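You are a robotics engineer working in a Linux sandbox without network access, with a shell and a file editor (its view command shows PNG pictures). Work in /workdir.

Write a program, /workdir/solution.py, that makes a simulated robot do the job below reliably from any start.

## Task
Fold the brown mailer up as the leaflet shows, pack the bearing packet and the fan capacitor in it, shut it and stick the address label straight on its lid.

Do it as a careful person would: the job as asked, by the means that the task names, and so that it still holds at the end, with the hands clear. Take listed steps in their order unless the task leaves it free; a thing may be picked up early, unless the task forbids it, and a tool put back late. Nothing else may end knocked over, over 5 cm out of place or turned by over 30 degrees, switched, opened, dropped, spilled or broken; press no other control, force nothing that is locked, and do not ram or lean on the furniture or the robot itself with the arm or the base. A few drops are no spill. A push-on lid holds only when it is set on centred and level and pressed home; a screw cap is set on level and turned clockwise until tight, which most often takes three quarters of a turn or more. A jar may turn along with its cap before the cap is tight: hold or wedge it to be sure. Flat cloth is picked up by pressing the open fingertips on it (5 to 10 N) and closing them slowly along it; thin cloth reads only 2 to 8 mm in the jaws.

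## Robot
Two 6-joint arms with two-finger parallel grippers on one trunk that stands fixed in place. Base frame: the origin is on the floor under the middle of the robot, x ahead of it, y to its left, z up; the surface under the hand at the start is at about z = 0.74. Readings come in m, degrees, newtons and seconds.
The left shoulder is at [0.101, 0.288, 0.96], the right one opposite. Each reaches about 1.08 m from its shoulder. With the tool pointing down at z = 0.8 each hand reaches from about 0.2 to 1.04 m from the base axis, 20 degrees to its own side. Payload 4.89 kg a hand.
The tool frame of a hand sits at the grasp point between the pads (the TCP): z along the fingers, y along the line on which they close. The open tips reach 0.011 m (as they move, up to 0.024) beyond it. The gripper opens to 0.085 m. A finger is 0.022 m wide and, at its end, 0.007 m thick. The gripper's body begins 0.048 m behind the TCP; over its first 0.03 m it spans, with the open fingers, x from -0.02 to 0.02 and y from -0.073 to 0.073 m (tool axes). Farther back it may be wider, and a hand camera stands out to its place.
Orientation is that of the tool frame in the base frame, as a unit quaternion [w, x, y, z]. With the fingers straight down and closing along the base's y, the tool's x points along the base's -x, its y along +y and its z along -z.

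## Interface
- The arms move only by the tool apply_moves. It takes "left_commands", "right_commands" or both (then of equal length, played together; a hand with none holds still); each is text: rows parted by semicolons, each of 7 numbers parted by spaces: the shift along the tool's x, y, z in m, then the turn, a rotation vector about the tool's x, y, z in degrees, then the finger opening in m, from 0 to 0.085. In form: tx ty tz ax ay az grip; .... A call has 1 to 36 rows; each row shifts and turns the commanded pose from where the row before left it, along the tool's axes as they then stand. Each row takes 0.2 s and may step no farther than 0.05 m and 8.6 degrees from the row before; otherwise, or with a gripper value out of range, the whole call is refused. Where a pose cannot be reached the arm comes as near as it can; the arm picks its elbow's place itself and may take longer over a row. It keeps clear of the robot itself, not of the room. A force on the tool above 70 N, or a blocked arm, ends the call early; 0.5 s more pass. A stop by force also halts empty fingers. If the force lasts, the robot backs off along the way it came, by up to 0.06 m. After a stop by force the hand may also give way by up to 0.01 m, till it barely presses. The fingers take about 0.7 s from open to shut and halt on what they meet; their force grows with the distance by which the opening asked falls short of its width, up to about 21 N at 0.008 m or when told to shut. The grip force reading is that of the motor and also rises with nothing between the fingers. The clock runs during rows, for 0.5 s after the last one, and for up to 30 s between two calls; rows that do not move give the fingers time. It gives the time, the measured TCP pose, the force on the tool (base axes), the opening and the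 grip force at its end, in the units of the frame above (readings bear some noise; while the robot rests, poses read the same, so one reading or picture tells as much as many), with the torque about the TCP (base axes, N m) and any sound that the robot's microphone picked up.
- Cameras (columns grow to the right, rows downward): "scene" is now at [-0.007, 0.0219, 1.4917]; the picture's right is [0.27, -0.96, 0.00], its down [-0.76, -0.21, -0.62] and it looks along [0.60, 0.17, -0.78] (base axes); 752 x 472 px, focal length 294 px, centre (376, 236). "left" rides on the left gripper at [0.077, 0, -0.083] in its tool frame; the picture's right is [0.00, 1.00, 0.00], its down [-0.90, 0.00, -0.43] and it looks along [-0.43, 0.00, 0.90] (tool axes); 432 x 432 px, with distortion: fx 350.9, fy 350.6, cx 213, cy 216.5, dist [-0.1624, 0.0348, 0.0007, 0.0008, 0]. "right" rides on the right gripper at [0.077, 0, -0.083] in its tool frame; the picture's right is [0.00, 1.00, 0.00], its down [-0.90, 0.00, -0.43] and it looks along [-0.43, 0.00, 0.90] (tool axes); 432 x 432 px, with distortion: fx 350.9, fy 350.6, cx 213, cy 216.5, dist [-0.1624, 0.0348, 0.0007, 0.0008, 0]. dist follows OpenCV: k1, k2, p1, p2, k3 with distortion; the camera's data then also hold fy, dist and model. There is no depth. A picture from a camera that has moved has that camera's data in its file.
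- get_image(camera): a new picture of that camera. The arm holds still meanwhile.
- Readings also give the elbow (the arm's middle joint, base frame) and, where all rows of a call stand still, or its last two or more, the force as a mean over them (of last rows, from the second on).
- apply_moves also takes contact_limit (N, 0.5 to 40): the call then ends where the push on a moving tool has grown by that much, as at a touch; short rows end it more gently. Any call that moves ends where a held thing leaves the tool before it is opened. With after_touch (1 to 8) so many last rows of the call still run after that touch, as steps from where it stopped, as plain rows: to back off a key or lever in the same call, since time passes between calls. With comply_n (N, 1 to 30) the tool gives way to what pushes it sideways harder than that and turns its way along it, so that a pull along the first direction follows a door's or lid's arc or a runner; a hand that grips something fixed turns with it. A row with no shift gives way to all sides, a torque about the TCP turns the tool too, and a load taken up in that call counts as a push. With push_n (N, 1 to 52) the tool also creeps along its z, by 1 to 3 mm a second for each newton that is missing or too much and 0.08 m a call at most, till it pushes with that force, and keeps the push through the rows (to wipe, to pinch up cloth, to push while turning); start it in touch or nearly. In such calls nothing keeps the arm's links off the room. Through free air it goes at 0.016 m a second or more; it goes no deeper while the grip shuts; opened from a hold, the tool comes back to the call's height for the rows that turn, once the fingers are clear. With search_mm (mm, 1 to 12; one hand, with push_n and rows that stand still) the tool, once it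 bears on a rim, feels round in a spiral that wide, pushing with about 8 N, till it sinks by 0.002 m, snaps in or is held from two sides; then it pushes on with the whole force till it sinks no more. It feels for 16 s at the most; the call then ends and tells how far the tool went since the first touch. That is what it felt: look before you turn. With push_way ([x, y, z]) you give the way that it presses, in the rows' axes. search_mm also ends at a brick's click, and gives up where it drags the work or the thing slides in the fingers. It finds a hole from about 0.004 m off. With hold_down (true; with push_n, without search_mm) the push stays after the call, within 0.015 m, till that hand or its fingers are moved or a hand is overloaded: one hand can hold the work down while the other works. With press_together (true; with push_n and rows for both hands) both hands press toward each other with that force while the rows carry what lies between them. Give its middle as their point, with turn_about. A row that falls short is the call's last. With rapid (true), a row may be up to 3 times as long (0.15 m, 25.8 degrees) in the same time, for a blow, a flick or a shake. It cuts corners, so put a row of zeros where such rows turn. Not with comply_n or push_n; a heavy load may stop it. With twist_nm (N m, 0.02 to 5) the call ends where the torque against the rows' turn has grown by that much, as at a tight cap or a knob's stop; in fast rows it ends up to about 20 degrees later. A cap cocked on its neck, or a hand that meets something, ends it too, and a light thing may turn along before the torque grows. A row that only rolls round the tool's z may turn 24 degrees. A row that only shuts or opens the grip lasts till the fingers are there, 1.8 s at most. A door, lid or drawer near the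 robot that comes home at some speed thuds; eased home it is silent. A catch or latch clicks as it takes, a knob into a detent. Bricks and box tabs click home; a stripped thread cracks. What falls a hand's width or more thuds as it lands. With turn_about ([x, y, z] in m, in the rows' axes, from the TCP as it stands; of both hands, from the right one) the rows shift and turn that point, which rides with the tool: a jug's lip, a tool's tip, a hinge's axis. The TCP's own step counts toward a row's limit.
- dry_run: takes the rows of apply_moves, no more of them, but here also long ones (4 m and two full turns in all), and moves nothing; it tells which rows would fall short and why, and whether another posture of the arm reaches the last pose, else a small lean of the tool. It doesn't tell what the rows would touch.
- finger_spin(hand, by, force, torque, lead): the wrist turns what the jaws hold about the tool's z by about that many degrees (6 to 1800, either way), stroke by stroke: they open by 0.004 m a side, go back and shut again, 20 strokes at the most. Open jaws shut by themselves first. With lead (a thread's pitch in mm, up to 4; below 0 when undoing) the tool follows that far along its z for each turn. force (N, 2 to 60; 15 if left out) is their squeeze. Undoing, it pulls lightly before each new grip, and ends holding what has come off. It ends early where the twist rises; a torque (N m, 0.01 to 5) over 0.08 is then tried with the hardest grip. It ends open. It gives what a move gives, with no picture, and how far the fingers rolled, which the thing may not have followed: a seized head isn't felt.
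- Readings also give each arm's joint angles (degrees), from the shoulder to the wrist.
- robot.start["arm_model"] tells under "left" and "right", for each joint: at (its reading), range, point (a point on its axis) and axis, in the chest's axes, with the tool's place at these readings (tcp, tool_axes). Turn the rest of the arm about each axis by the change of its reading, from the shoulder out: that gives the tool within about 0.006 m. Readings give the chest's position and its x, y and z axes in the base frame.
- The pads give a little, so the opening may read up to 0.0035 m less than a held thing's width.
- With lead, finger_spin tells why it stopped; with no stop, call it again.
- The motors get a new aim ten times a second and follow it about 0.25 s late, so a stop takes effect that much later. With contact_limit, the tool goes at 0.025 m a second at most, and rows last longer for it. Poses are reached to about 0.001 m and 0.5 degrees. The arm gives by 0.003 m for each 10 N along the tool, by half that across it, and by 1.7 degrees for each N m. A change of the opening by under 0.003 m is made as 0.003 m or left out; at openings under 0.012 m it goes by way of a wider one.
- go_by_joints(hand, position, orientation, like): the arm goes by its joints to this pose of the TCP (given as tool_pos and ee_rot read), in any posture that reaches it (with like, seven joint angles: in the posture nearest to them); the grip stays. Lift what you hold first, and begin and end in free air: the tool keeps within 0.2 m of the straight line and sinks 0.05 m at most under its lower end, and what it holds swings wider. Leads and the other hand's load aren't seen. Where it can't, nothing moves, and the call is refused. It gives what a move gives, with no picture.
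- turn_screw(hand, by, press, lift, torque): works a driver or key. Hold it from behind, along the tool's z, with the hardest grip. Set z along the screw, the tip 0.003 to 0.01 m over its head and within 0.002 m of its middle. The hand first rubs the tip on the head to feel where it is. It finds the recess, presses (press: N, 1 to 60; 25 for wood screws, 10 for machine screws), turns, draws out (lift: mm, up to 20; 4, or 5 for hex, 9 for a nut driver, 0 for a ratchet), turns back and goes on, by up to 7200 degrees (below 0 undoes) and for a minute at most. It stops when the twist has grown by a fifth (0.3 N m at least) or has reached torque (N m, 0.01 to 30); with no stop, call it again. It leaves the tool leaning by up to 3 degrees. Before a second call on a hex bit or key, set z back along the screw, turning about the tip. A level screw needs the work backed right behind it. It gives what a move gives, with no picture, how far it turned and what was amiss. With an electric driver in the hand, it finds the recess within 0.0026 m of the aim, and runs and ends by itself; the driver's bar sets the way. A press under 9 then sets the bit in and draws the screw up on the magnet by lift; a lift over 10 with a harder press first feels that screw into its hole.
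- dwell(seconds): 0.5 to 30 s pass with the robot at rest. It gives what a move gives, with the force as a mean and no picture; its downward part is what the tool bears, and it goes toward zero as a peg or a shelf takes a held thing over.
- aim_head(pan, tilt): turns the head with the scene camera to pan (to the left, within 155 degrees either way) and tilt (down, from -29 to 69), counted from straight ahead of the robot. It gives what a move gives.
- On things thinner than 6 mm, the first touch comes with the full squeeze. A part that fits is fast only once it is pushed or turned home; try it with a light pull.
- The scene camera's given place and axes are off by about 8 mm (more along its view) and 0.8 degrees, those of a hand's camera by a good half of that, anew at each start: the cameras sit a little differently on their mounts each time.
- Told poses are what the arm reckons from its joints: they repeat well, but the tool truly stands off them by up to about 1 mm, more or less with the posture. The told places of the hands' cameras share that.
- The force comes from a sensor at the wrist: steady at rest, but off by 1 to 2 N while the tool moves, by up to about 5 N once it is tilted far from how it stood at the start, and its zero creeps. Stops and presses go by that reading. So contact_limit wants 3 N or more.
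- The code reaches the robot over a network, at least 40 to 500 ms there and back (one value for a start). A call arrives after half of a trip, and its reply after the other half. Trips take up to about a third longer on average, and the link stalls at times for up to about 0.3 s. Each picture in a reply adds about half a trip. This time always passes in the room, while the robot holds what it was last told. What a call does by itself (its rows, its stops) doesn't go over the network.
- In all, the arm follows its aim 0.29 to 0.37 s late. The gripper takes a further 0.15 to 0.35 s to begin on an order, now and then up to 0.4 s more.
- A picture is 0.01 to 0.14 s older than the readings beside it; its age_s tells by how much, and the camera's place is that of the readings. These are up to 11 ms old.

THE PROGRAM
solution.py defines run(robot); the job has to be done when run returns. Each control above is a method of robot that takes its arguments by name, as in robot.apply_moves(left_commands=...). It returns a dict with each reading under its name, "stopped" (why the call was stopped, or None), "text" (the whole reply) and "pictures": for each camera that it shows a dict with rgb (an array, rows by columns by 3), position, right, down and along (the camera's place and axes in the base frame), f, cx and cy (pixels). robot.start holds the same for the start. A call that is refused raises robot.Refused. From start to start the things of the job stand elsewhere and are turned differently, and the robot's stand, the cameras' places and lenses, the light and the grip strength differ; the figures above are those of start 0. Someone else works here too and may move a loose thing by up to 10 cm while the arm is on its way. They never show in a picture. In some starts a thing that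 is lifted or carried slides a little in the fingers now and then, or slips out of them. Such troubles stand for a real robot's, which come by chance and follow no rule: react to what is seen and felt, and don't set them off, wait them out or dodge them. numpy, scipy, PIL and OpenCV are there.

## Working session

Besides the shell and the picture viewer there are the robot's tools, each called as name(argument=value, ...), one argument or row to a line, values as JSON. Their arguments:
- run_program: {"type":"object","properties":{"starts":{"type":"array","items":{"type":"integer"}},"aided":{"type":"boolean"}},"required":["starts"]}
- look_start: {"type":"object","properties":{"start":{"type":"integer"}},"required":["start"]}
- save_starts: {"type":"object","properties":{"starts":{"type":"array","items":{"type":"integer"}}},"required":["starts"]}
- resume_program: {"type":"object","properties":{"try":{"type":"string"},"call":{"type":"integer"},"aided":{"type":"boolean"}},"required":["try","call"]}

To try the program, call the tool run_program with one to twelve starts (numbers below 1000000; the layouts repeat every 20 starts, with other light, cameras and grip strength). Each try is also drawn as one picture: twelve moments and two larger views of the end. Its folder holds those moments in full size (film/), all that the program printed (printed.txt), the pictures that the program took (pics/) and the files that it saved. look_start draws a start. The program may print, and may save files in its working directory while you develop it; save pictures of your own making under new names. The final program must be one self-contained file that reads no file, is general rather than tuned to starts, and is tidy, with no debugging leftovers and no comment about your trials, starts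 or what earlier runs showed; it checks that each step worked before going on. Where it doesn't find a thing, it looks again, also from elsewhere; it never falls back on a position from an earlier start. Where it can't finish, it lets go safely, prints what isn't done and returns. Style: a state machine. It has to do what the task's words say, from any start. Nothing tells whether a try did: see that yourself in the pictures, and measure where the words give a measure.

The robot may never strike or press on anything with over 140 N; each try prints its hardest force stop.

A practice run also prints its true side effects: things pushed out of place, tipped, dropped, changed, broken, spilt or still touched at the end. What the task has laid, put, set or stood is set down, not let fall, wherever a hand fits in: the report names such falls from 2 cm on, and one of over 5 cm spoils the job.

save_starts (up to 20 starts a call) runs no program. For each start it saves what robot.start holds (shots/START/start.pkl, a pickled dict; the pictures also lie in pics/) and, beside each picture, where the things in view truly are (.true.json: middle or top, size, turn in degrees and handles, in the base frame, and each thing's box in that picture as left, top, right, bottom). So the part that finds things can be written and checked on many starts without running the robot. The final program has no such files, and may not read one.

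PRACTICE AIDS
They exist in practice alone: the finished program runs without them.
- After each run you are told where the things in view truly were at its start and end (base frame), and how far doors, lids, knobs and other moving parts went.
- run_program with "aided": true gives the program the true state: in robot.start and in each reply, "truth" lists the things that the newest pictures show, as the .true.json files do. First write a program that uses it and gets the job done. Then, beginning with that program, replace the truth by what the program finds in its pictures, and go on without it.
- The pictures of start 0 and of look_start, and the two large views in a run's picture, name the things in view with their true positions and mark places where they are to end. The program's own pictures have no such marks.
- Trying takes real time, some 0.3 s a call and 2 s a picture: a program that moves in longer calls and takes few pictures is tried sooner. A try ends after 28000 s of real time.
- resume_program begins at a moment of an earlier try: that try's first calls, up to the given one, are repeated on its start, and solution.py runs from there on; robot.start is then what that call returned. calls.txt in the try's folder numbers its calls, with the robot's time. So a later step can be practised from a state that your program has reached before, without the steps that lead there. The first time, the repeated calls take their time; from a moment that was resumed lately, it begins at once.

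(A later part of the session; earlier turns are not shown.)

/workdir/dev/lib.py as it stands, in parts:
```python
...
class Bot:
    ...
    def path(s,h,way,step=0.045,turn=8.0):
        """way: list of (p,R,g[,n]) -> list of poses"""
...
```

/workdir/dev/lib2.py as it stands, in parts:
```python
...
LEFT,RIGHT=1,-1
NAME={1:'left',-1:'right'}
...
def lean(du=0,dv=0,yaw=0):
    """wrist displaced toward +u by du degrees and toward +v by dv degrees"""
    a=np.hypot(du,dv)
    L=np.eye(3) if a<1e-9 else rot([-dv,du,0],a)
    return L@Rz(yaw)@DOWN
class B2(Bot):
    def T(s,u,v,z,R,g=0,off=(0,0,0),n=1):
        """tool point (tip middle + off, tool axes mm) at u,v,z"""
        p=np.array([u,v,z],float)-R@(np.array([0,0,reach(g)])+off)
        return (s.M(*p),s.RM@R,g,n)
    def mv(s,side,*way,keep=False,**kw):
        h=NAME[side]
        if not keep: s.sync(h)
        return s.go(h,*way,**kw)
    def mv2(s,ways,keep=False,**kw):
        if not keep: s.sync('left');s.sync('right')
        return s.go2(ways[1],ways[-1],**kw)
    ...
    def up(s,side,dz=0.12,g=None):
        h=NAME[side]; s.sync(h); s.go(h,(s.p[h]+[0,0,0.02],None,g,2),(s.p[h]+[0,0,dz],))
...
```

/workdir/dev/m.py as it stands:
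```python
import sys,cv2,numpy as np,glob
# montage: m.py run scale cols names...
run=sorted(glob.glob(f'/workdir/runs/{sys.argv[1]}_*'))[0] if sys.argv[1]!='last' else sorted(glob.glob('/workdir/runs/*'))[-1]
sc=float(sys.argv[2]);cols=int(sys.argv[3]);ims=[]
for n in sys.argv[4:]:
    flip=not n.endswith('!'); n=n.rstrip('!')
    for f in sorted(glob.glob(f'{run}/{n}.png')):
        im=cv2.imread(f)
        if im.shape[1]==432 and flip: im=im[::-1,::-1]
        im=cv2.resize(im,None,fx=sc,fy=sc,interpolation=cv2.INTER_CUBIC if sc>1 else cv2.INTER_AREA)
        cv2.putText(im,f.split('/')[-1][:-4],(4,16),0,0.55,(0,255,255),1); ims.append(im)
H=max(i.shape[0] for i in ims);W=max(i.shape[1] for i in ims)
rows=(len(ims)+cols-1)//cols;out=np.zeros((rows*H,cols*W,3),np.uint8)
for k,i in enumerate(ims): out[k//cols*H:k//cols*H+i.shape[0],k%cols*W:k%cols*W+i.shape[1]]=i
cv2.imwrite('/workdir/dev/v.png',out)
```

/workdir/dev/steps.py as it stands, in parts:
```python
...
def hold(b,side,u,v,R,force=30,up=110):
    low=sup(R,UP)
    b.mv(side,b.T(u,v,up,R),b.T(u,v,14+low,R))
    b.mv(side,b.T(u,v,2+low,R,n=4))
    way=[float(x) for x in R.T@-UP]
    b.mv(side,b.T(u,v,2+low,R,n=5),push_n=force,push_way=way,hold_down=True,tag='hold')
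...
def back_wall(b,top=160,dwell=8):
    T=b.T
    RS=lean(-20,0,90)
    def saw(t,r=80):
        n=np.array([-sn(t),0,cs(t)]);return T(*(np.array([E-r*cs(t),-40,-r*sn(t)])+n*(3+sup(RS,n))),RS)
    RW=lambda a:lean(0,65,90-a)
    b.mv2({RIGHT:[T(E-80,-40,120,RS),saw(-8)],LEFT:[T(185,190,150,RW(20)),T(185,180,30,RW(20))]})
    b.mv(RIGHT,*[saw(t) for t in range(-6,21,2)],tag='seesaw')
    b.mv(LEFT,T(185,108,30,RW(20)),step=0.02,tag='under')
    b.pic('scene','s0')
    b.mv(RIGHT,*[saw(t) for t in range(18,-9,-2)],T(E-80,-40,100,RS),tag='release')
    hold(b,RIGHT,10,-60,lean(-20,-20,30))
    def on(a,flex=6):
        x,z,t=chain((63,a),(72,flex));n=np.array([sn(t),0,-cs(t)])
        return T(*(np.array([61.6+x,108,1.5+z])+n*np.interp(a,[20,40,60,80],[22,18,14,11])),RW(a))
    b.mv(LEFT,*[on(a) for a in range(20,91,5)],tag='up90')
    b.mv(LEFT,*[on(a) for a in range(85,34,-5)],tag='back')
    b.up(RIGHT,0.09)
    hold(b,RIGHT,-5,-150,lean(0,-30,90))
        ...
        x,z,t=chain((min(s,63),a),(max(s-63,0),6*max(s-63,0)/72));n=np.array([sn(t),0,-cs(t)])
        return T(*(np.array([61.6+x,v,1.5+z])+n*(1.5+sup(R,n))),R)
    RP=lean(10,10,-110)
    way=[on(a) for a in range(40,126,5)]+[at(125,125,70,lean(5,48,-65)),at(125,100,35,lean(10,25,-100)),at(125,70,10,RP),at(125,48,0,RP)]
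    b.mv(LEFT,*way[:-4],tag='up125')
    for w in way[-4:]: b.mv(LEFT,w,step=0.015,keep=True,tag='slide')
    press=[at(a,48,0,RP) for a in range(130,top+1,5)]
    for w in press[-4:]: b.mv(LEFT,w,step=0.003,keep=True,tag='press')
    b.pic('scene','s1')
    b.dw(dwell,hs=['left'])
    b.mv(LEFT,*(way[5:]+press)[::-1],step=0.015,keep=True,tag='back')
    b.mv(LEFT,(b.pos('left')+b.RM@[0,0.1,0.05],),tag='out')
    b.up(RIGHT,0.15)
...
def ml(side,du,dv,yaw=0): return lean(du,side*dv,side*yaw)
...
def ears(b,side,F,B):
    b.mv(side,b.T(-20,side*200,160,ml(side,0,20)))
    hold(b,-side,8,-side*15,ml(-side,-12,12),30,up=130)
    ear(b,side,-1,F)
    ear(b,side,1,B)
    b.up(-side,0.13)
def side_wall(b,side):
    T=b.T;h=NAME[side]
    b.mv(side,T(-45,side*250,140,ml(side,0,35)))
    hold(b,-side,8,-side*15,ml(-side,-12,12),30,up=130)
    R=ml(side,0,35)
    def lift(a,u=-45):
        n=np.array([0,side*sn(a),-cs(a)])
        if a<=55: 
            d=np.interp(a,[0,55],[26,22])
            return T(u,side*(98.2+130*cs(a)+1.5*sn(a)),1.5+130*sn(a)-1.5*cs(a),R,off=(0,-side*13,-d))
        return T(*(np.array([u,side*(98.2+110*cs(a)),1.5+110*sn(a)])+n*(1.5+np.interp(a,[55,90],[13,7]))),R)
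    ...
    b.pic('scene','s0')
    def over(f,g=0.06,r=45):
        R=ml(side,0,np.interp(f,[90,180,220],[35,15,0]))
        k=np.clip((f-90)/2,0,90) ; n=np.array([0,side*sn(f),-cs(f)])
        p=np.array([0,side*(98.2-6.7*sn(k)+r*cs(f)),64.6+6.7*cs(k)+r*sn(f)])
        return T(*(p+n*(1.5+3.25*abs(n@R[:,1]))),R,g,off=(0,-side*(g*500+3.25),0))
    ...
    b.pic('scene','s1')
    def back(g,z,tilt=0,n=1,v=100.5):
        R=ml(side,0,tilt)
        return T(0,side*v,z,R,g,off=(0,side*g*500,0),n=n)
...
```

resume_program(
  try="020_start0",
  call=102,
  aided=true,
)

```text
start 0: the program ran to its end; ended at 275 s after 22 calls; force stops 0; side effects: spares box is still touched; picture: runs/022_start0/film.png
truly, at the start (base frame, m): brown mailer middle [0.49, 0.082, 0.741], turned -89.0 degrees; bearing packet middle [0.679, 0.474, 0.749], turned 154.0 degrees; brown mailer inside top [0.494, 0.082, 0.743], turned -89.0 degrees; fan capacitor middle [0.579, 0.408, 0.749], turned 7.0 degrees; address label middle [0.745, -0.123, 0.81], turned -117.0 degrees; brown mailer right lid wing middle [0.677, -0.027, 0.741], turned to 0.0 degrees (shut 90.0, open 0.0); brown mailer right back ear middle [0.583, -0.04, 0.741], turned to 0.0 degrees (shut 90.0, open 0.0); brown mailer left inner wall middle [0.489, 0.281, 0.741], turned to 0.0 degrees (shut 90.0, open 0.0); label feeder middle [0.794, -0.147, 0.792], turned -117.0 degrees; brown mailer right wall top middle [0.492, -0.083, 0.741], turned to 0.0 degrees (shut 90.0, open 0.0); brown mailer right outer wall middle [0.492, -0.048, 0.741], turned to 0.0 degrees (shut 90.0, open 0.0); brown mailer lid middle [0.675, 0.083, 0.741], turned to -0.0 degrees (shut 90.0, open 0.0); brown mailer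 right inner wall middle [0.492, -0.118, 0.741], turned to 0.0 degrees (shut 90.0, open 0.0); brown mailer left wall top middle [0.489, 0.246, 0.741], turned to 0.0 degrees (shut 90.0, open 0.0); brown mailer back wall middle [0.584, 0.083, 0.741], turned to -0.0 degrees (shut 90.0, open 0.0); brown mailer tuck flap middle [0.763, 0.084, 0.741], turned to -0.0 degrees (shut 90.0, open 0.0)
truly, at the end (base frame, m): brown mailer middle [0.433, 0.048, 0.741], turned -91.0 degrees; bearing packet middle [0.679, 0.474, 0.749], turned 154.0 degrees; brown mailer inside top [0.437, 0.048, 0.743], turned -91.0 degrees; fan capacitor middle [0.579, 0.408, 0.749], turned 7.0 degrees; brown mailer back wall middle [0.497, 0.047, 0.773], turned to 85.2 degrees (shut 90.0, open 0.0); brown mailer front wall middle [0.369, 0.05, 0.773], turned to 85.9 degrees (shut 90.0, open 0.0); brown mailer right lid wing middle [0.502, -0.064, 0.865], turned to -0.2 degrees (shut 90.0, open 0.0); brown mailer left back ear middle [0.472, 0.145, 0.774], turned to 83.6 degrees (shut 90.0, open 0.0); brown mailer left front ear middle [0.399, 0.148, 0.774], turned to 82.4 degrees (shut 90.0, open 0.0); brown mailer left outer wall middle [0.436, 0.178, 0.742], turned to 0.8 degrees (shut 90.0, open 0.0); brown mailer right inner wall middle [0.43, -0.057, 0.804], turned to 62.9 degrees (shut 90.0, open 0.0); brown mailer lid middle [0.504, 0.046, 0.864], turned to 0.0 degrees (shut 90.0, open 0.0); brown mailer tuck flap middle [0.511, 0.046, 0.951], turned to -0.0 degrees (shut 90.0, open 0.0); brown mailer right back ear middle [0.467, -0.051, 0.774], turned to 83.4 degrees (shut 90.0, open 0.0); brown mailer right front ear middle [0.394, -0.049, 0.774], turned to 83.9 degrees (shut 90.0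, open 0.0); brown mailer right wall top middle [0.429, -0.088, 0.794], turned to 52.9 degrees (shut 90.0, open 0.0)
truly, parts that move: brown mailer right lid wing turns from 90 (shut) to 0 (open) degrees: 0 at the start, -0.2 to 0 on the way, -0.2 at the end; brown mailer right back ear turns from 90 (shut) to 0 (open) degrees: 0 at the start, 0 to 90.2 on the way, 83.4 at the end; brown mailer left inner wall turns from 90 (shut) to 0 (open) degrees: 0 at the start, 0 to 0 on the way, 0 at the end; brown mailer right wall top turns from 90 (shut) to 0 (open) degrees: 0 at the start, 0 to 98.2 on the way, 52.9 at the end; brown mailer right outer wall turns from 90 (shut) to 0 (open) degrees: 0 at the start, 0 to 90.4 on the way, 90.4 at the end; brown mailer lid turns from 90 (shut) to 0 (open) degrees: -0 at the start, -0 to 1 on the way, 0 at the end; brown mailer right inner wall turns from 90 (shut) to 0 (open) degrees: 0 at the start, 0 to 111.7 on the way, 62.9 at the end; brown mailer left wall top turns from 90 (shut) to 0 (open) degrees: 0 at the start, 0 to 0 on the way, 0 at the end
```

```bash
cd /workdir; dev/l; grep -iE "^#|click|sound|hear" $(ls -d runs/* | tail -1)/texts.txt | grep -B1 -iE "click|sound|hear"
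```

```text
[243] g0.036 r:-0.4,-81.7,58.7 e=-0.4,0.8,2.6 F=0.7,1.8,1.5 w=36.0 STOP left | F=85 B=85 Ro=90 Rt=95 Ri=40 eLF=82 eRF=90 eLB=84 @[0.432,0.049,0.741]-91.0t0
[244] g0.028 r:-0.2,-86.4,53.9 F=-0.4,1.6,3.2 w=28.9 STOP left | Rt=98 Ri=53
[246] g0.024 r:-0.3,-87.3,53.5 F=-1.9,2.6,2.2 w=24.5 | Ri=57
[247] g0.024 r:0.5,-88.7,47.7 F=-0.4,3.3,4.5 w=24.8 | Ri=62
[249] g0.027 r:0.5,-88.2,40.4 F=-0.8,-1.4,5.5 w=28.6
[251] pinch r:0.2,-88.0,40.8 F=-0.6,-5.1,8.1 w=22.4 | Rt=87 Ri=78
[252] pinch r:0.5,-89.1,41.1 F=-0.3,-3.4,7.3 w=20.4 | Rt=80 Ri=87
[254] pinch r:0.6,-90.9,41.3 F=2.3,-3.7,4.4 w=16.0 | Rt=72 Ri=100
[256] pinch r:0.2,-94.0,41.5 F=5.1,-6.7,-0.6 w=9.2 | Rt=70 Ri=110
[257] pinch r:-0.1,-94.4,41.6 e=-0.1,2.0,-2.9 F=7.5,1.7,-8.7 w=9.2
[259] pinch r:-1.5,-94.7,42.7 e=-1.5,1.7,-2.8 F=4.2,8.7,-16.1 w=9.2 | @[0.431,0.049,0.742]-92.0t0
[260] pinch r:-0.7,-95.4,45.0 F=3.6,13.1,-17.8 w=9.5 | Rt=68 Ri=112 @[0.432,0.048,0.743]-91.0t1
[263] open r:-1.1,-96.2,41.9 e=-0.4,-0.8,-3.1 F=-0.1,0.4,-0.1 w=30.3 | Ri=109 eRB=90 @[0.432,0.048,0.741]-91.0t0
[272] top r:10.3,-97.3,90.7 F=-6.6,-6.9,31.2 | @[0.433,0.048,0.741]-91.0t0
[275] dw l:2.7,18.5,27.4 F=-4.1,-1.7,29.7 r:10.4,-96.4,178.0 e=0.1,0.9,-12.7 F=-1.2,0.4,-1.5 | Rt=53 Ri=63 eRF=84 eRB=83
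```

```bash
cd /workdir; python3 dev/m.py last 1.3 2 l0 l1 l2 l3; python3 - <<'E'
import pickle,glob
r=sorted(glob.glob('/workdir/runs/*'))[-1]
for n in('l1','l2','l3'):
    p,t=pickle.load(open(f'{r}/{n}.pkl','rb'))
    for x in t:
        if 'right' in x['name'] and 'wall' in x['name']: print(n,{k:v for k,v in x.items() if k in('name','centre','pivot','now','handles')})
E
```

```text
l1 {'name': 'brown mailer right inner wall', 'centre': [0.43, -0.043, 0.78], 'handles': [[0.43, -0.044, 0.756]], 'pivot': [0.43, -0.043, 0.811], 'now': 111.7}
l1 {'name': 'brown mailer right outer wall', 'centre': [0.43, -0.05, 0.777], 'pivot': [0.43, -0.05, 0.745], 'now': 90.0}
l1 {'name': 'brown mailer right wall top', 'centre': [0.43, -0.046, 0.809], 'pivot': [0.43, -0.049, 0.808], 'now': 68.3}
l2 {'name': 'brown mailer right wall top', 'centre': [0.43, -0.047, 0.806], 'pivot': [0.43, -0.05, 0.804], 'now': 69.4}
l2 {'name': 'brown mailer right inner wall', 'centre': [0.43, -0.043, 0.776], 'handles': [[0.43, -0.043, 0.753]], 'pivot': [0.43, -0.044, 0.807], 'now': 109.3}
l2 {'name': 'brown mailer right outer wall', 'centre': [0.43, -0.05, 0.773], 'pivot': [0.43, -0.05, 0.741], 'now': 89.9}
l3 {'name': 'brown mailer right inner wall', 'centre': [0.43, -0.057, 0.804], 'handles': [[0.431, -0.034, 0.809]], 'pivot': [0.429, -0.087, 0.798], 'now': 62.9}
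l3 {'name': 'brown mailer right wall top', 'centre': [0.429, -0.088, 0.794], 'pivot': [0.429, -0.089, 0.791], 'now': 52.9}
```

View /workdir/dev/v.png

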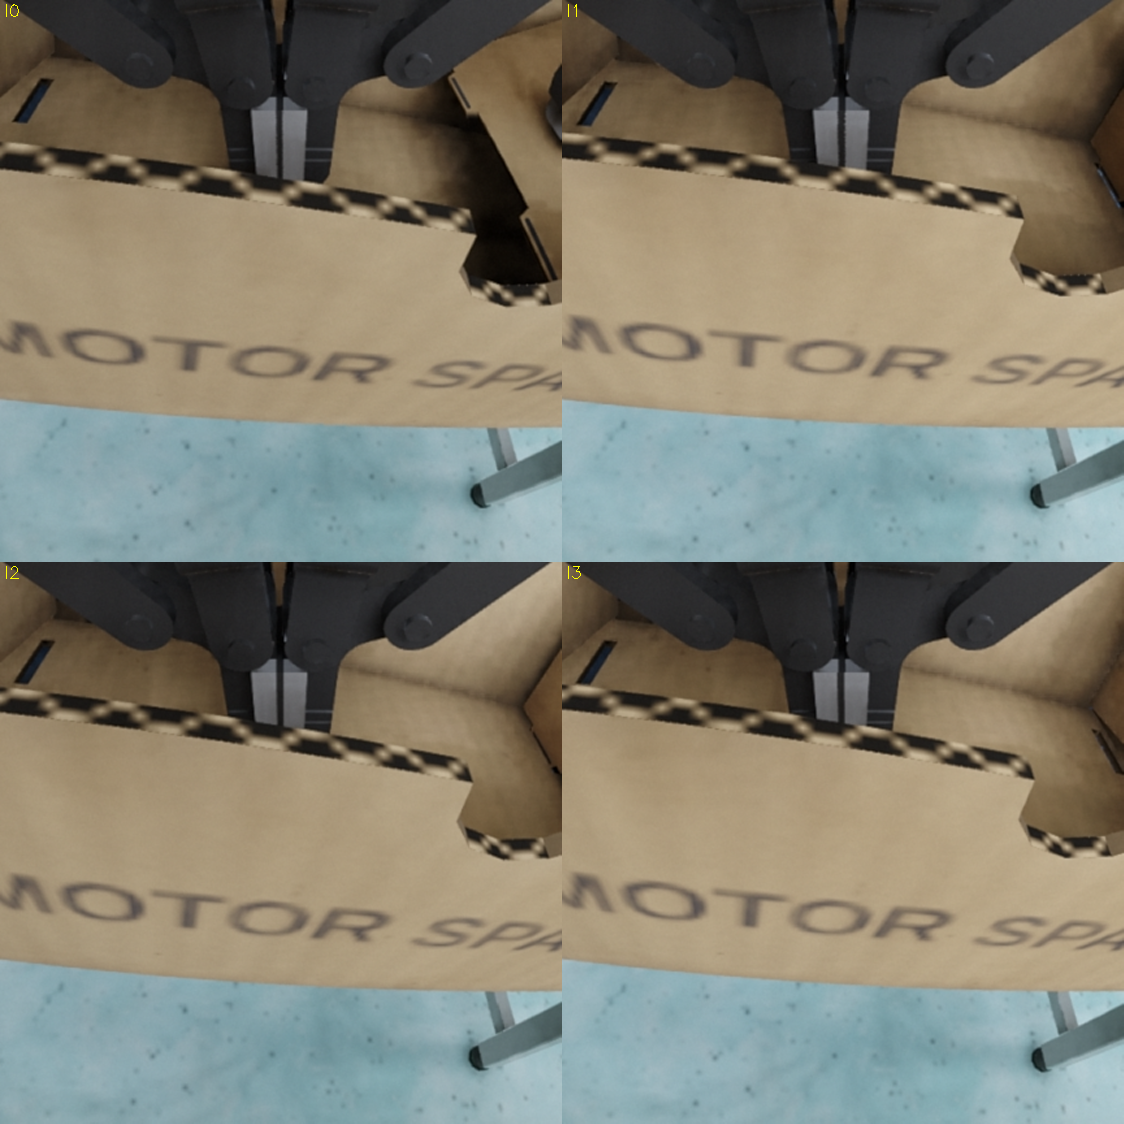

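```bash
cd /workdir; cat > solution.py <<'E'
import sys,re; sys.path.insert(0,'/workdir/dev')
from steps import *
def run(robot):
    b=B2(robot)
    b.tp();side=RIGHT;T=b.T;h='right';b.g['right']=0.044;b.g['left']=0
    b.pic('left','l0')
    def back(g,z,tilt=0,n=1,v=100.5,cmd=None):
        R=ml(side,0,tilt)
        w=T(0,side*v,z,R,g,off=(0,side*g*500,0),n=n)
        return (w[0],w[1],g if cmd is None else cmd,n)
    for g,z,t in((0.036,33,0),(0.028,30,0),(0.024,29,0),(0.024,22,0),(0.027,16,0)):
        r=b.mv(side,back(g,z,t,4),tag=f'g{g}')
        if abs(r[h+'_contact_force'][2])>25: return
    for k in range(7):
        w=b.last[h+'_grip_width']
        if w<0.011: break
        b.mv(side,back(w,17+1.5*k,0,4,v=101,cmd=0),tag='pinch')
    for z in(18,15,12,9):
        b.mv(side,back(0.0097,z,0,3,v=99.7,cmd=0),tag='down')
    b.pic('left','l1')
    b.mv(side,(None,None,0.03,4),tag='open')
    b.up(side,0.1)
    b.pic('left','l2')
    R=ml(side,0,10,90)
    b.mv(side,T(10,side*95,100,R,n=4),T(10,side*95,72,R))
    b.mv(side,T(10,side*95,68,R,n=8),push_n=30,tag='top')
    b.up(side,0.1)
    b.pic('left','l3')
    b.dw(1)
E
```

```text
(no output)
```

resume_program(
  try="020_start0",
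  call=102,
  aided=true,
)

```text
start 0: the program ran to its end; ended at 274 s after 22 calls; force stops 0; side effects: spares box is still touched; picture: runs/023_start0/film.png
truly, at the start (base frame, m): brown mailer middle [0.49, 0.082, 0.741], turned -89.0 degrees; bearing packet middle [0.679, 0.474, 0.749], turned 154.0 degrees; brown mailer inside top [0.494, 0.082, 0.743], turned -89.0 degrees; fan capacitor middle [0.579, 0.408, 0.749], turned 7.0 degrees; address label middle [0.745, -0.123, 0.81], turned -117.0 degrees; brown mailer right lid wing middle [0.677, -0.027, 0.741], turned to 0.0 degrees (shut 90.0, open 0.0); brown mailer right back ear middle [0.583, -0.04, 0.741], turned to 0.0 degrees (shut 90.0, open 0.0); brown mailer left inner wall middle [0.489, 0.281, 0.741], turned to 0.0 degrees (shut 90.0, open 0.0); label feeder middle [0.794, -0.147, 0.792], turned -117.0 degrees; brown mailer right wall top middle [0.492, -0.083, 0.741], turned to 0.0 degrees (shut 90.0, open 0.0); brown mailer right outer wall middle [0.492, -0.048, 0.741], turned to 0.0 degrees (shut 90.0, open 0.0); brown mailer lid middle [0.675, 0.083, 0.741], turned to -0.0 degrees (shut 90.0, open 0.0); brown mailer right inner wall middle [0.492, -0.118, 0.741], turned to 0.0 degrees (shut 90.0, open 0.0); brown mailer left wall top middle [0.489, 0.246, 0.741], turned to 0.0 degrees (shut 90.0, open 0.0); brown mailer back wall middle [0.584, 0.083, 0.741], turned to -0.0 degrees (shut 90.0, open 0.0); brown mailer tuck flap middle [0.763, 0.084, 0.741], turned to -0.0 degrees (shut 90.0, open 0.0)
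truly, at the end (base frame, m): brown mailer middle [0.433, 0.05, 0.741], turned -91.0 degrees; bearing packet middle [0.679, 0.474, 0.749], turned 154.0 degrees; brown mailer inside top [0.437, 0.05, 0.743], turned -91.0 degrees; fan capacitor middle [0.579, 0.408, 0.749], turned 7.0 degrees; brown mailer back wall middle [0.495, 0.049, 0.773], turned to 87.7 degrees (shut 90.0, open 0.0); brown mailer front wall middle [0.37, 0.051, 0.773], turned to 88.0 degrees (shut 90.0, open 0.0); brown mailer right lid wing middle [0.499, -0.062, 0.865], turned to -1.1 degrees (shut 90.0, open 0.0); brown mailer left back ear middle [0.47, 0.147, 0.773], turned to 83.6 degrees (shut 90.0, open 0.0); brown mailer left front ear middle [0.399, 0.149, 0.773], turned to 82.4 degrees (shut 90.0, open 0.0); brown mailer right inner wall middle [0.431, -0.042, 0.774], turned to 95.4 degrees (shut 90.0, open 0.0); brown mailer right wall top middle [0.431, -0.045, 0.805], turned to 83.9 degrees (shut 90.0, open 0.0); brown mailer left outer wall middle [0.435, 0.18, 0.741], turned to 0.0 degrees (shut 90.0, open 0.0); brown mailer right outer wall middle [0.431, -0.049, 0.773], turned to 89.6 degrees (shut 90.0, open 0.0); brown mailer lid middle [0.501, 0.049, 0.864], turned to -1.5 degrees (shut 90.0, open 0.0); brown mailer right back ear middle [0.466, -0.046, 0.773], turned to 89.5 degrees (shut 90.0, open 0.0); brown mailer tuck flap middle [0.506, 0.049, 0.952], turned to -0.0 degrees (shut 90.0, open 0.0)
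truly, parts that move: brown mailer right lid wing turns from 90 (shut) to 0 (open) degrees: 0 at the start, -1.1 to 0 on the way, -1.1 at the end; brown mailer right back ear turns from 90 (shut) to 0 (open) degrees: 0 at the start, 0 to 89.7 on the way, 89.5 at the end; brown mailer left inner wall turns from 90 (shut) to 0 (open) degrees: 0 at the start, 0 to 0 on the way, 0 at the end; brown mailer right wall top turns from 90 (shut) to 0 (open) degrees: 0 at the start, 0 to 98.2 on the way, 83.9 at the end; brown mailer right outer wall turns from 90 (shut) to 0 (open) degrees: 0 at the start, 0 to 90.4 on the way, 89.6 at the end; brown mailer lid turns from 90 (shut) to 0 (open) degrees: -0 at the start, -2.7 to 1 on the way, -1.5 at the end; brown mailer right inner wall turns from 90 (shut) to 0 (open) degrees: 0 at the start, 0 to 110.3 on the way, 95.4 at the end; brown mailer left wall top turns from 90 (shut) to 0 (open) degrees: 0 at the start, 0 to 0 on the way, 0 at the end
```

```bash
cd /workdir; dev/l; grep -iE "^#|click|sound|hear" $(ls -d runs/* | tail -1)/texts.txt | grep -B1 -iE "click|sound|hear"
```

```text
[243] g0.036 r:-0.4,-81.7,58.7 e=-0.4,0.8,2.6 F=0.7,1.8,1.5 w=36.0 STOP left | F=85 B=85 Ro=90 Rt=95 Ri=40 eLF=82 eRF=90 eLB=84 @[0.432,0.049,0.741]-91.0t0
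[244] g0.028 r:-0.2,-86.4,53.9 F=-0.4,1.6,3.2 w=28.9 STOP left | Rt=98 Ri=53
[246] g0.024 r:-0.3,-87.3,53.5 F=-1.9,2.6,2.2 w=24.5 | Ri=57
[247] g0.024 r:0.5,-88.7,47.7 F=-0.4,3.3,4.5 w=24.8 | Ri=62
[249] g0.027 r:0.5,-88.2,40.4 F=-0.8,-1.4,5.5 w=28.6
[251] pinch r:0.2,-88.1,41.0 F=1.2,-3.9,3.8 w=22.4 | Rt=87 Ri=78
[252] pinch r:0.2,-88.6,41.1 F=0.3,-3.0,1.9 w=21.1 | Rt=82 Ri=84
[254] pinch r:0.4,-94.1,42.2 e=0.4,-3.7,-2.1 F=4.2,-9.9,-0.2 w=9.2 | Rt=70 Ri=110
[255] down r:0.4,-94.1,42.3 F=4.0,-8.6,-2.1 w=9.2
[257] down r:0.3,-94.2,42.3 e=0.3,0.6,2.8 F=5.0,-9.3,5.2 w=9.2 | @[0.432,0.05,0.741]-91.0t0
[258] down r:0.4,-94.2,42.2 e=0.4,0.6,5.7 F=0.3,-8.4,18.1 w=9.2
[259] down r:0.3,-93.9,38.1 e=0.3,0.9,4.6 F=1.4,-11.3,28.9 w=9.5 heard=click, click | F=87 B=87 Rt=81 Ri=99
[262] open r:0.0,-94.0,38.4 F=-0.6,-0.4,0.5 w=30.3 | eRB=90
[270] top r:10.4,-97.1,89.5 e=0.4,2.1,-2.4 F=-6.7,-4.1,31.4 | lid=-3 Rt=84 Ri=96 @[0.433,0.05,0.741]-91.0t0
[274] dw l:2.7,20.0,27.5 F=-4.6,2.5,29.8 r:10.3,-96.3,177.0 e=-0.1,0.8,-12.5 F=-0.6,0.8,-1.2
# down 
heard: click, click
```

```bash
cd /workdir
python3 - <<'E'
s=open('/workdir/dev/steps.py').read()
a=s.index("    def back(g,z,tilt=0,n=1,v=100.5):")
s=s[:a]+'''    def back(g,z,tilt=0,n=1,v=100.5,cmd=None):
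        R=ml(side,0,tilt)
        w=T(0,side*v,z,R,g,off=(0,side*g*500,0),n=n)
        return (w[0],w[1],g if cmd is None else cmd,n)
    b.mv(side,back(0.06,50,14,2),back(0.055,48,12,4),keep=True)
    for g,z,t in((0.05,43,8),(0.044,38,4),(0.036,33,0),(0.028,30,0),(0.024,29,0),(0.024,22,0),(0.027,16,0)):
        r=b.mv(side,back(g,z,t,4))
        if abs(r[h+'_contact_force'][2])>25: return
    for k in range(7):
        w=b.last[h+'_grip_width']
        if w<0.011: break
        b.mv(side,back(w,17+1.5*k,0,4,v=101,cmd=0),tag='pinch')
    for z in(12,9,7):
        b.mv(side,back(0.0097,z,0,3,v=99.7,cmd=0),tag='down')
    b.mv(side,(None,None,0.02,4),tag='open')
    b.up(side,0.1)
    b.up(-side,0.13)
'''
s=s.replace("hold(b,-side,8,-side*15,ml(-side,-12,12),30,up=130)\n    R=ml(side,0,35)","hold(b,-side,8,-side*8,ml(-side,-12,12),30,up=130)\n    R=ml(side,0,35)")
s=s.replace("b.mv(side,T(-45,side*250,140,ml(side,0,35)))","b.mv(side,T(-45,side*250,140,ml(side,0,35)));b.g[NAME[-side]]=0")
s=s.replace("    b.pic('scene','s0')\n    def over","    def over").replace("    b.pic('scene','s1')\n    def back","    def back")
open('/workdir/dev/steps.py','w').write(s)
E
cat > solution.py <<'E'
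import sys,re; sys.path.insert(0,'/workdir/dev')
from steps import *
def run(robot):
    b=B2(robot)
    b.tp();b.g={'left':0,'right':0}
    side_wall(b,RIGHT)
    b.pic('scene','s0');b.dw(0.5,'');b.tp()
    side_wall(b,LEFT)
    b.mv2({s:[b.T(-20,s*220,220,lean())] for s in(1,-1)})
    b.pic('scene','s1');b.dw(0.5)
E
awk '$2>205 && $2<214' runs/020*/calls.txt
```

```text
84 206.5 s apply_moves
85 208.3 s apply_moves
86 208.4 s get_image
87 210.2 s dwell
88 212.0 s apply_moves
```

resume_program(
  try="020_start0",
  call=87,
  aided=true,
)

```text
start 0: the program ran to its end; ended at 273 s after 30 calls; force stops 2, the hardest at 95 N; side effects: spares box is still touched; spares box right side is still touched; spares box right inner is still touched; picture: runs/024_start0/film.png
truly, at the start (base frame, m): brown mailer middle [0.49, 0.082, 0.741], turned -89.0 degrees; bearing packet middle [0.679, 0.474, 0.749], turned 154.0 degrees; brown mailer inside top [0.494, 0.082, 0.743], turned -89.0 degrees; fan capacitor middle [0.579, 0.408, 0.749], turned 7.0 degrees; address label middle [0.745, -0.123, 0.81], turned -117.0 degrees; brown mailer right lid wing middle [0.677, -0.027, 0.741], turned to 0.0 degrees (shut 90.0, open 0.0); brown mailer right back ear middle [0.583, -0.04, 0.741], turned to 0.0 degrees (shut 90.0, open 0.0); brown mailer left inner wall middle [0.489, 0.281, 0.741], turned to 0.0 degrees (shut 90.0, open 0.0); label feeder middle [0.794, -0.147, 0.792], turned -117.0 degrees; brown mailer right wall top middle [0.492, -0.083, 0.741], turned to 0.0 degrees (shut 90.0, open 0.0); brown mailer right outer wall middle [0.492, -0.048, 0.741], turned to 0.0 degrees (shut 90.0, open 0.0); brown mailer lid middle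 [0.675, 0.083, 0.741], turned to -0.0 degrees (shut 90.0, open 0.0); brown mailer right inner wall middle [0.492, -0.118, 0.741], turned to 0.0 degrees (shut 90.0, open 0.0); brown mailer left wall top middle [0.489, 0.246, 0.741], turned to 0.0 degrees (shut 90.0, open 0.0); brown mailer back wall middle [0.584, 0.083, 0.741], turned to -0.0 degrees (shut 90.0, open 0.0); brown mailer tuck flap middle [0.763, 0.084, 0.741], turned to -0.0 degrees (shut 90.0, open 0.0)
truly, at the end (base frame, m): brown mailer middle [0.407, -0.082, 0.947], turned -90.0 degrees; brown mailer inside top [0.411, -0.082, 0.948], turned -90.0 degrees; fan capacitor middle [0.579, 0.408, 0.749], turned 7.0 degrees; brown mailer right outer wall middle [0.413, -0.177, 0.985], turned to 89.6 degrees (shut 90.0, open 0.0); brown mailer right inner wall middle [0.413, -0.169, 0.987], turned to 105.6 degrees (shut 90.0, open 0.0); brown mailer right front ear middle [0.377, -0.173, 0.993], turned to 89.5 degrees (shut 90.0, open 0.0); brown mailer right wall top middle [0.419, -0.172, 1.017], turned to 70.1 degrees (shut 90.0, open 0.0); brown mailer right back ear middle [0.448, -0.175, 0.978], turned to 89.5 degrees (shut 90.0, open 0.0); brown mailer front wall middle [0.35, -0.078, 0.99], turned to 85.5 degrees (shut 90.0, open 0.0); brown mailer back wall middle [0.476, -0.081, 0.965], turned to 85.4 degrees (shut 90.0, open 0.0); brown mailer right lid wing middle [0.501, -0.184, 1.062], turned to 0.0 degrees (shut 90.0, open 0.0); brown mailer left inner wall middle [0.408, 0.117, 0.931], turned to -0.2 degrees (shut 90.0, open 0.0); brown mailer lid middle [0.501, -0.074, 1.052], turned to 0.2 degrees (shut 90.0, open 0.0); brown mailer left wall top middle [0.408, 0.083, 0.934], turned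 to 0.5 degrees (shut 90.0, open 0.0); brown mailer left back ear middle [0.45, 0.018, 0.964], turned to 82.8 degrees (shut 90.0, open 0.0); brown mailer left front ear middle [0.376, 0.027, 0.978], turned to 66.2 degrees (shut 90.0, open 0.0)
truly, parts that move: brown mailer right lid wing turns from 90 (shut) to 0 (open) degrees: 0 at the start, 0 to 0 on the way, 0 at the end; brown mailer right back ear turns from 90 (shut) to 0 (open) degrees: 0 at the start, -13.7 to 143.4 on the way, 89.5 at the end; brown mailer left inner wall turns from 90 (shut) to 0 (open) degrees: 0 at the start, -0.2 to 0 on the way, -0.2 at the end; brown mailer right wall top turns from 90 (shut) to 0 (open) degrees: 0 at the start, 0 to 93.6 on the way, 70.1 at the end; brown mailer right outer wall turns from 90 (shut) to 0 (open) degrees: 0 at the start, 0 to 90.4 on the way, 89.6 at the end; brown mailer lid turns from 90 (shut) to 0 (open) degrees: -0 at the start, -0 to 1.4 on the way, 0.2 at the end; brown mailer right inner wall turns from 90 (shut) to 0 (open) degrees: 0 at the start, 0 to 105.6 on the way, 105.6 at the end; brown mailer left wall top turns from 90 (shut) to 0 (open) degrees: 0 at the start, 0 to 0.5 on the way, 0.5 at the end
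```

```bash
cd /workdir; dev/l 'pinch|down|dw|STOP [^l]'; python3 - <<'E'
import cv2,glob
r=sorted(glob.glob('/workdir/runs/*'))[-1]
cv2.imwrite('/workdir/dev/v.png',cv2.resize(cv2.imread(f'{r}/s1.png')[150:350,300:560],None,fx=3,fy=3,interpolation=cv2.INTER_CUBIC))
E
```

```text
[254] under l:-44.6,266.7,23.7 e=0.4,28.8,32.6 F=-3.6,2.3,6.3 STOP stopped in row 10 (left hand): the force on the tool passed its limit at 95 N (the reading | F=86 B=85 Ro=89 Rt=78 Ri=91 eLF=67 eRF=89 eRB=89 @[0.44,0.129,0.742]-90.0t0
[255] l45 l:-40.5,252.1,24.3 e=4.5,49.4,-61.8 F=-1.2,-1.9,6.2 STOP stopped in row 3 (left hand): the force on the tool passed its limit at 75 N (the readings
[273] dw l:-21.1,207.2,239.1 e=-1.1,-12.8,-5.1 F=-0.4,-0.4,0.7 r:-21.3,-223.3,240.0 e=-1.3,-3.3,-4.2 F=-0.6,-0.1,-1.4 w=14.3 | Rt=70 Ri=106 eLB=83 @[0.407,-0.082,0.947]-90.0t12
```

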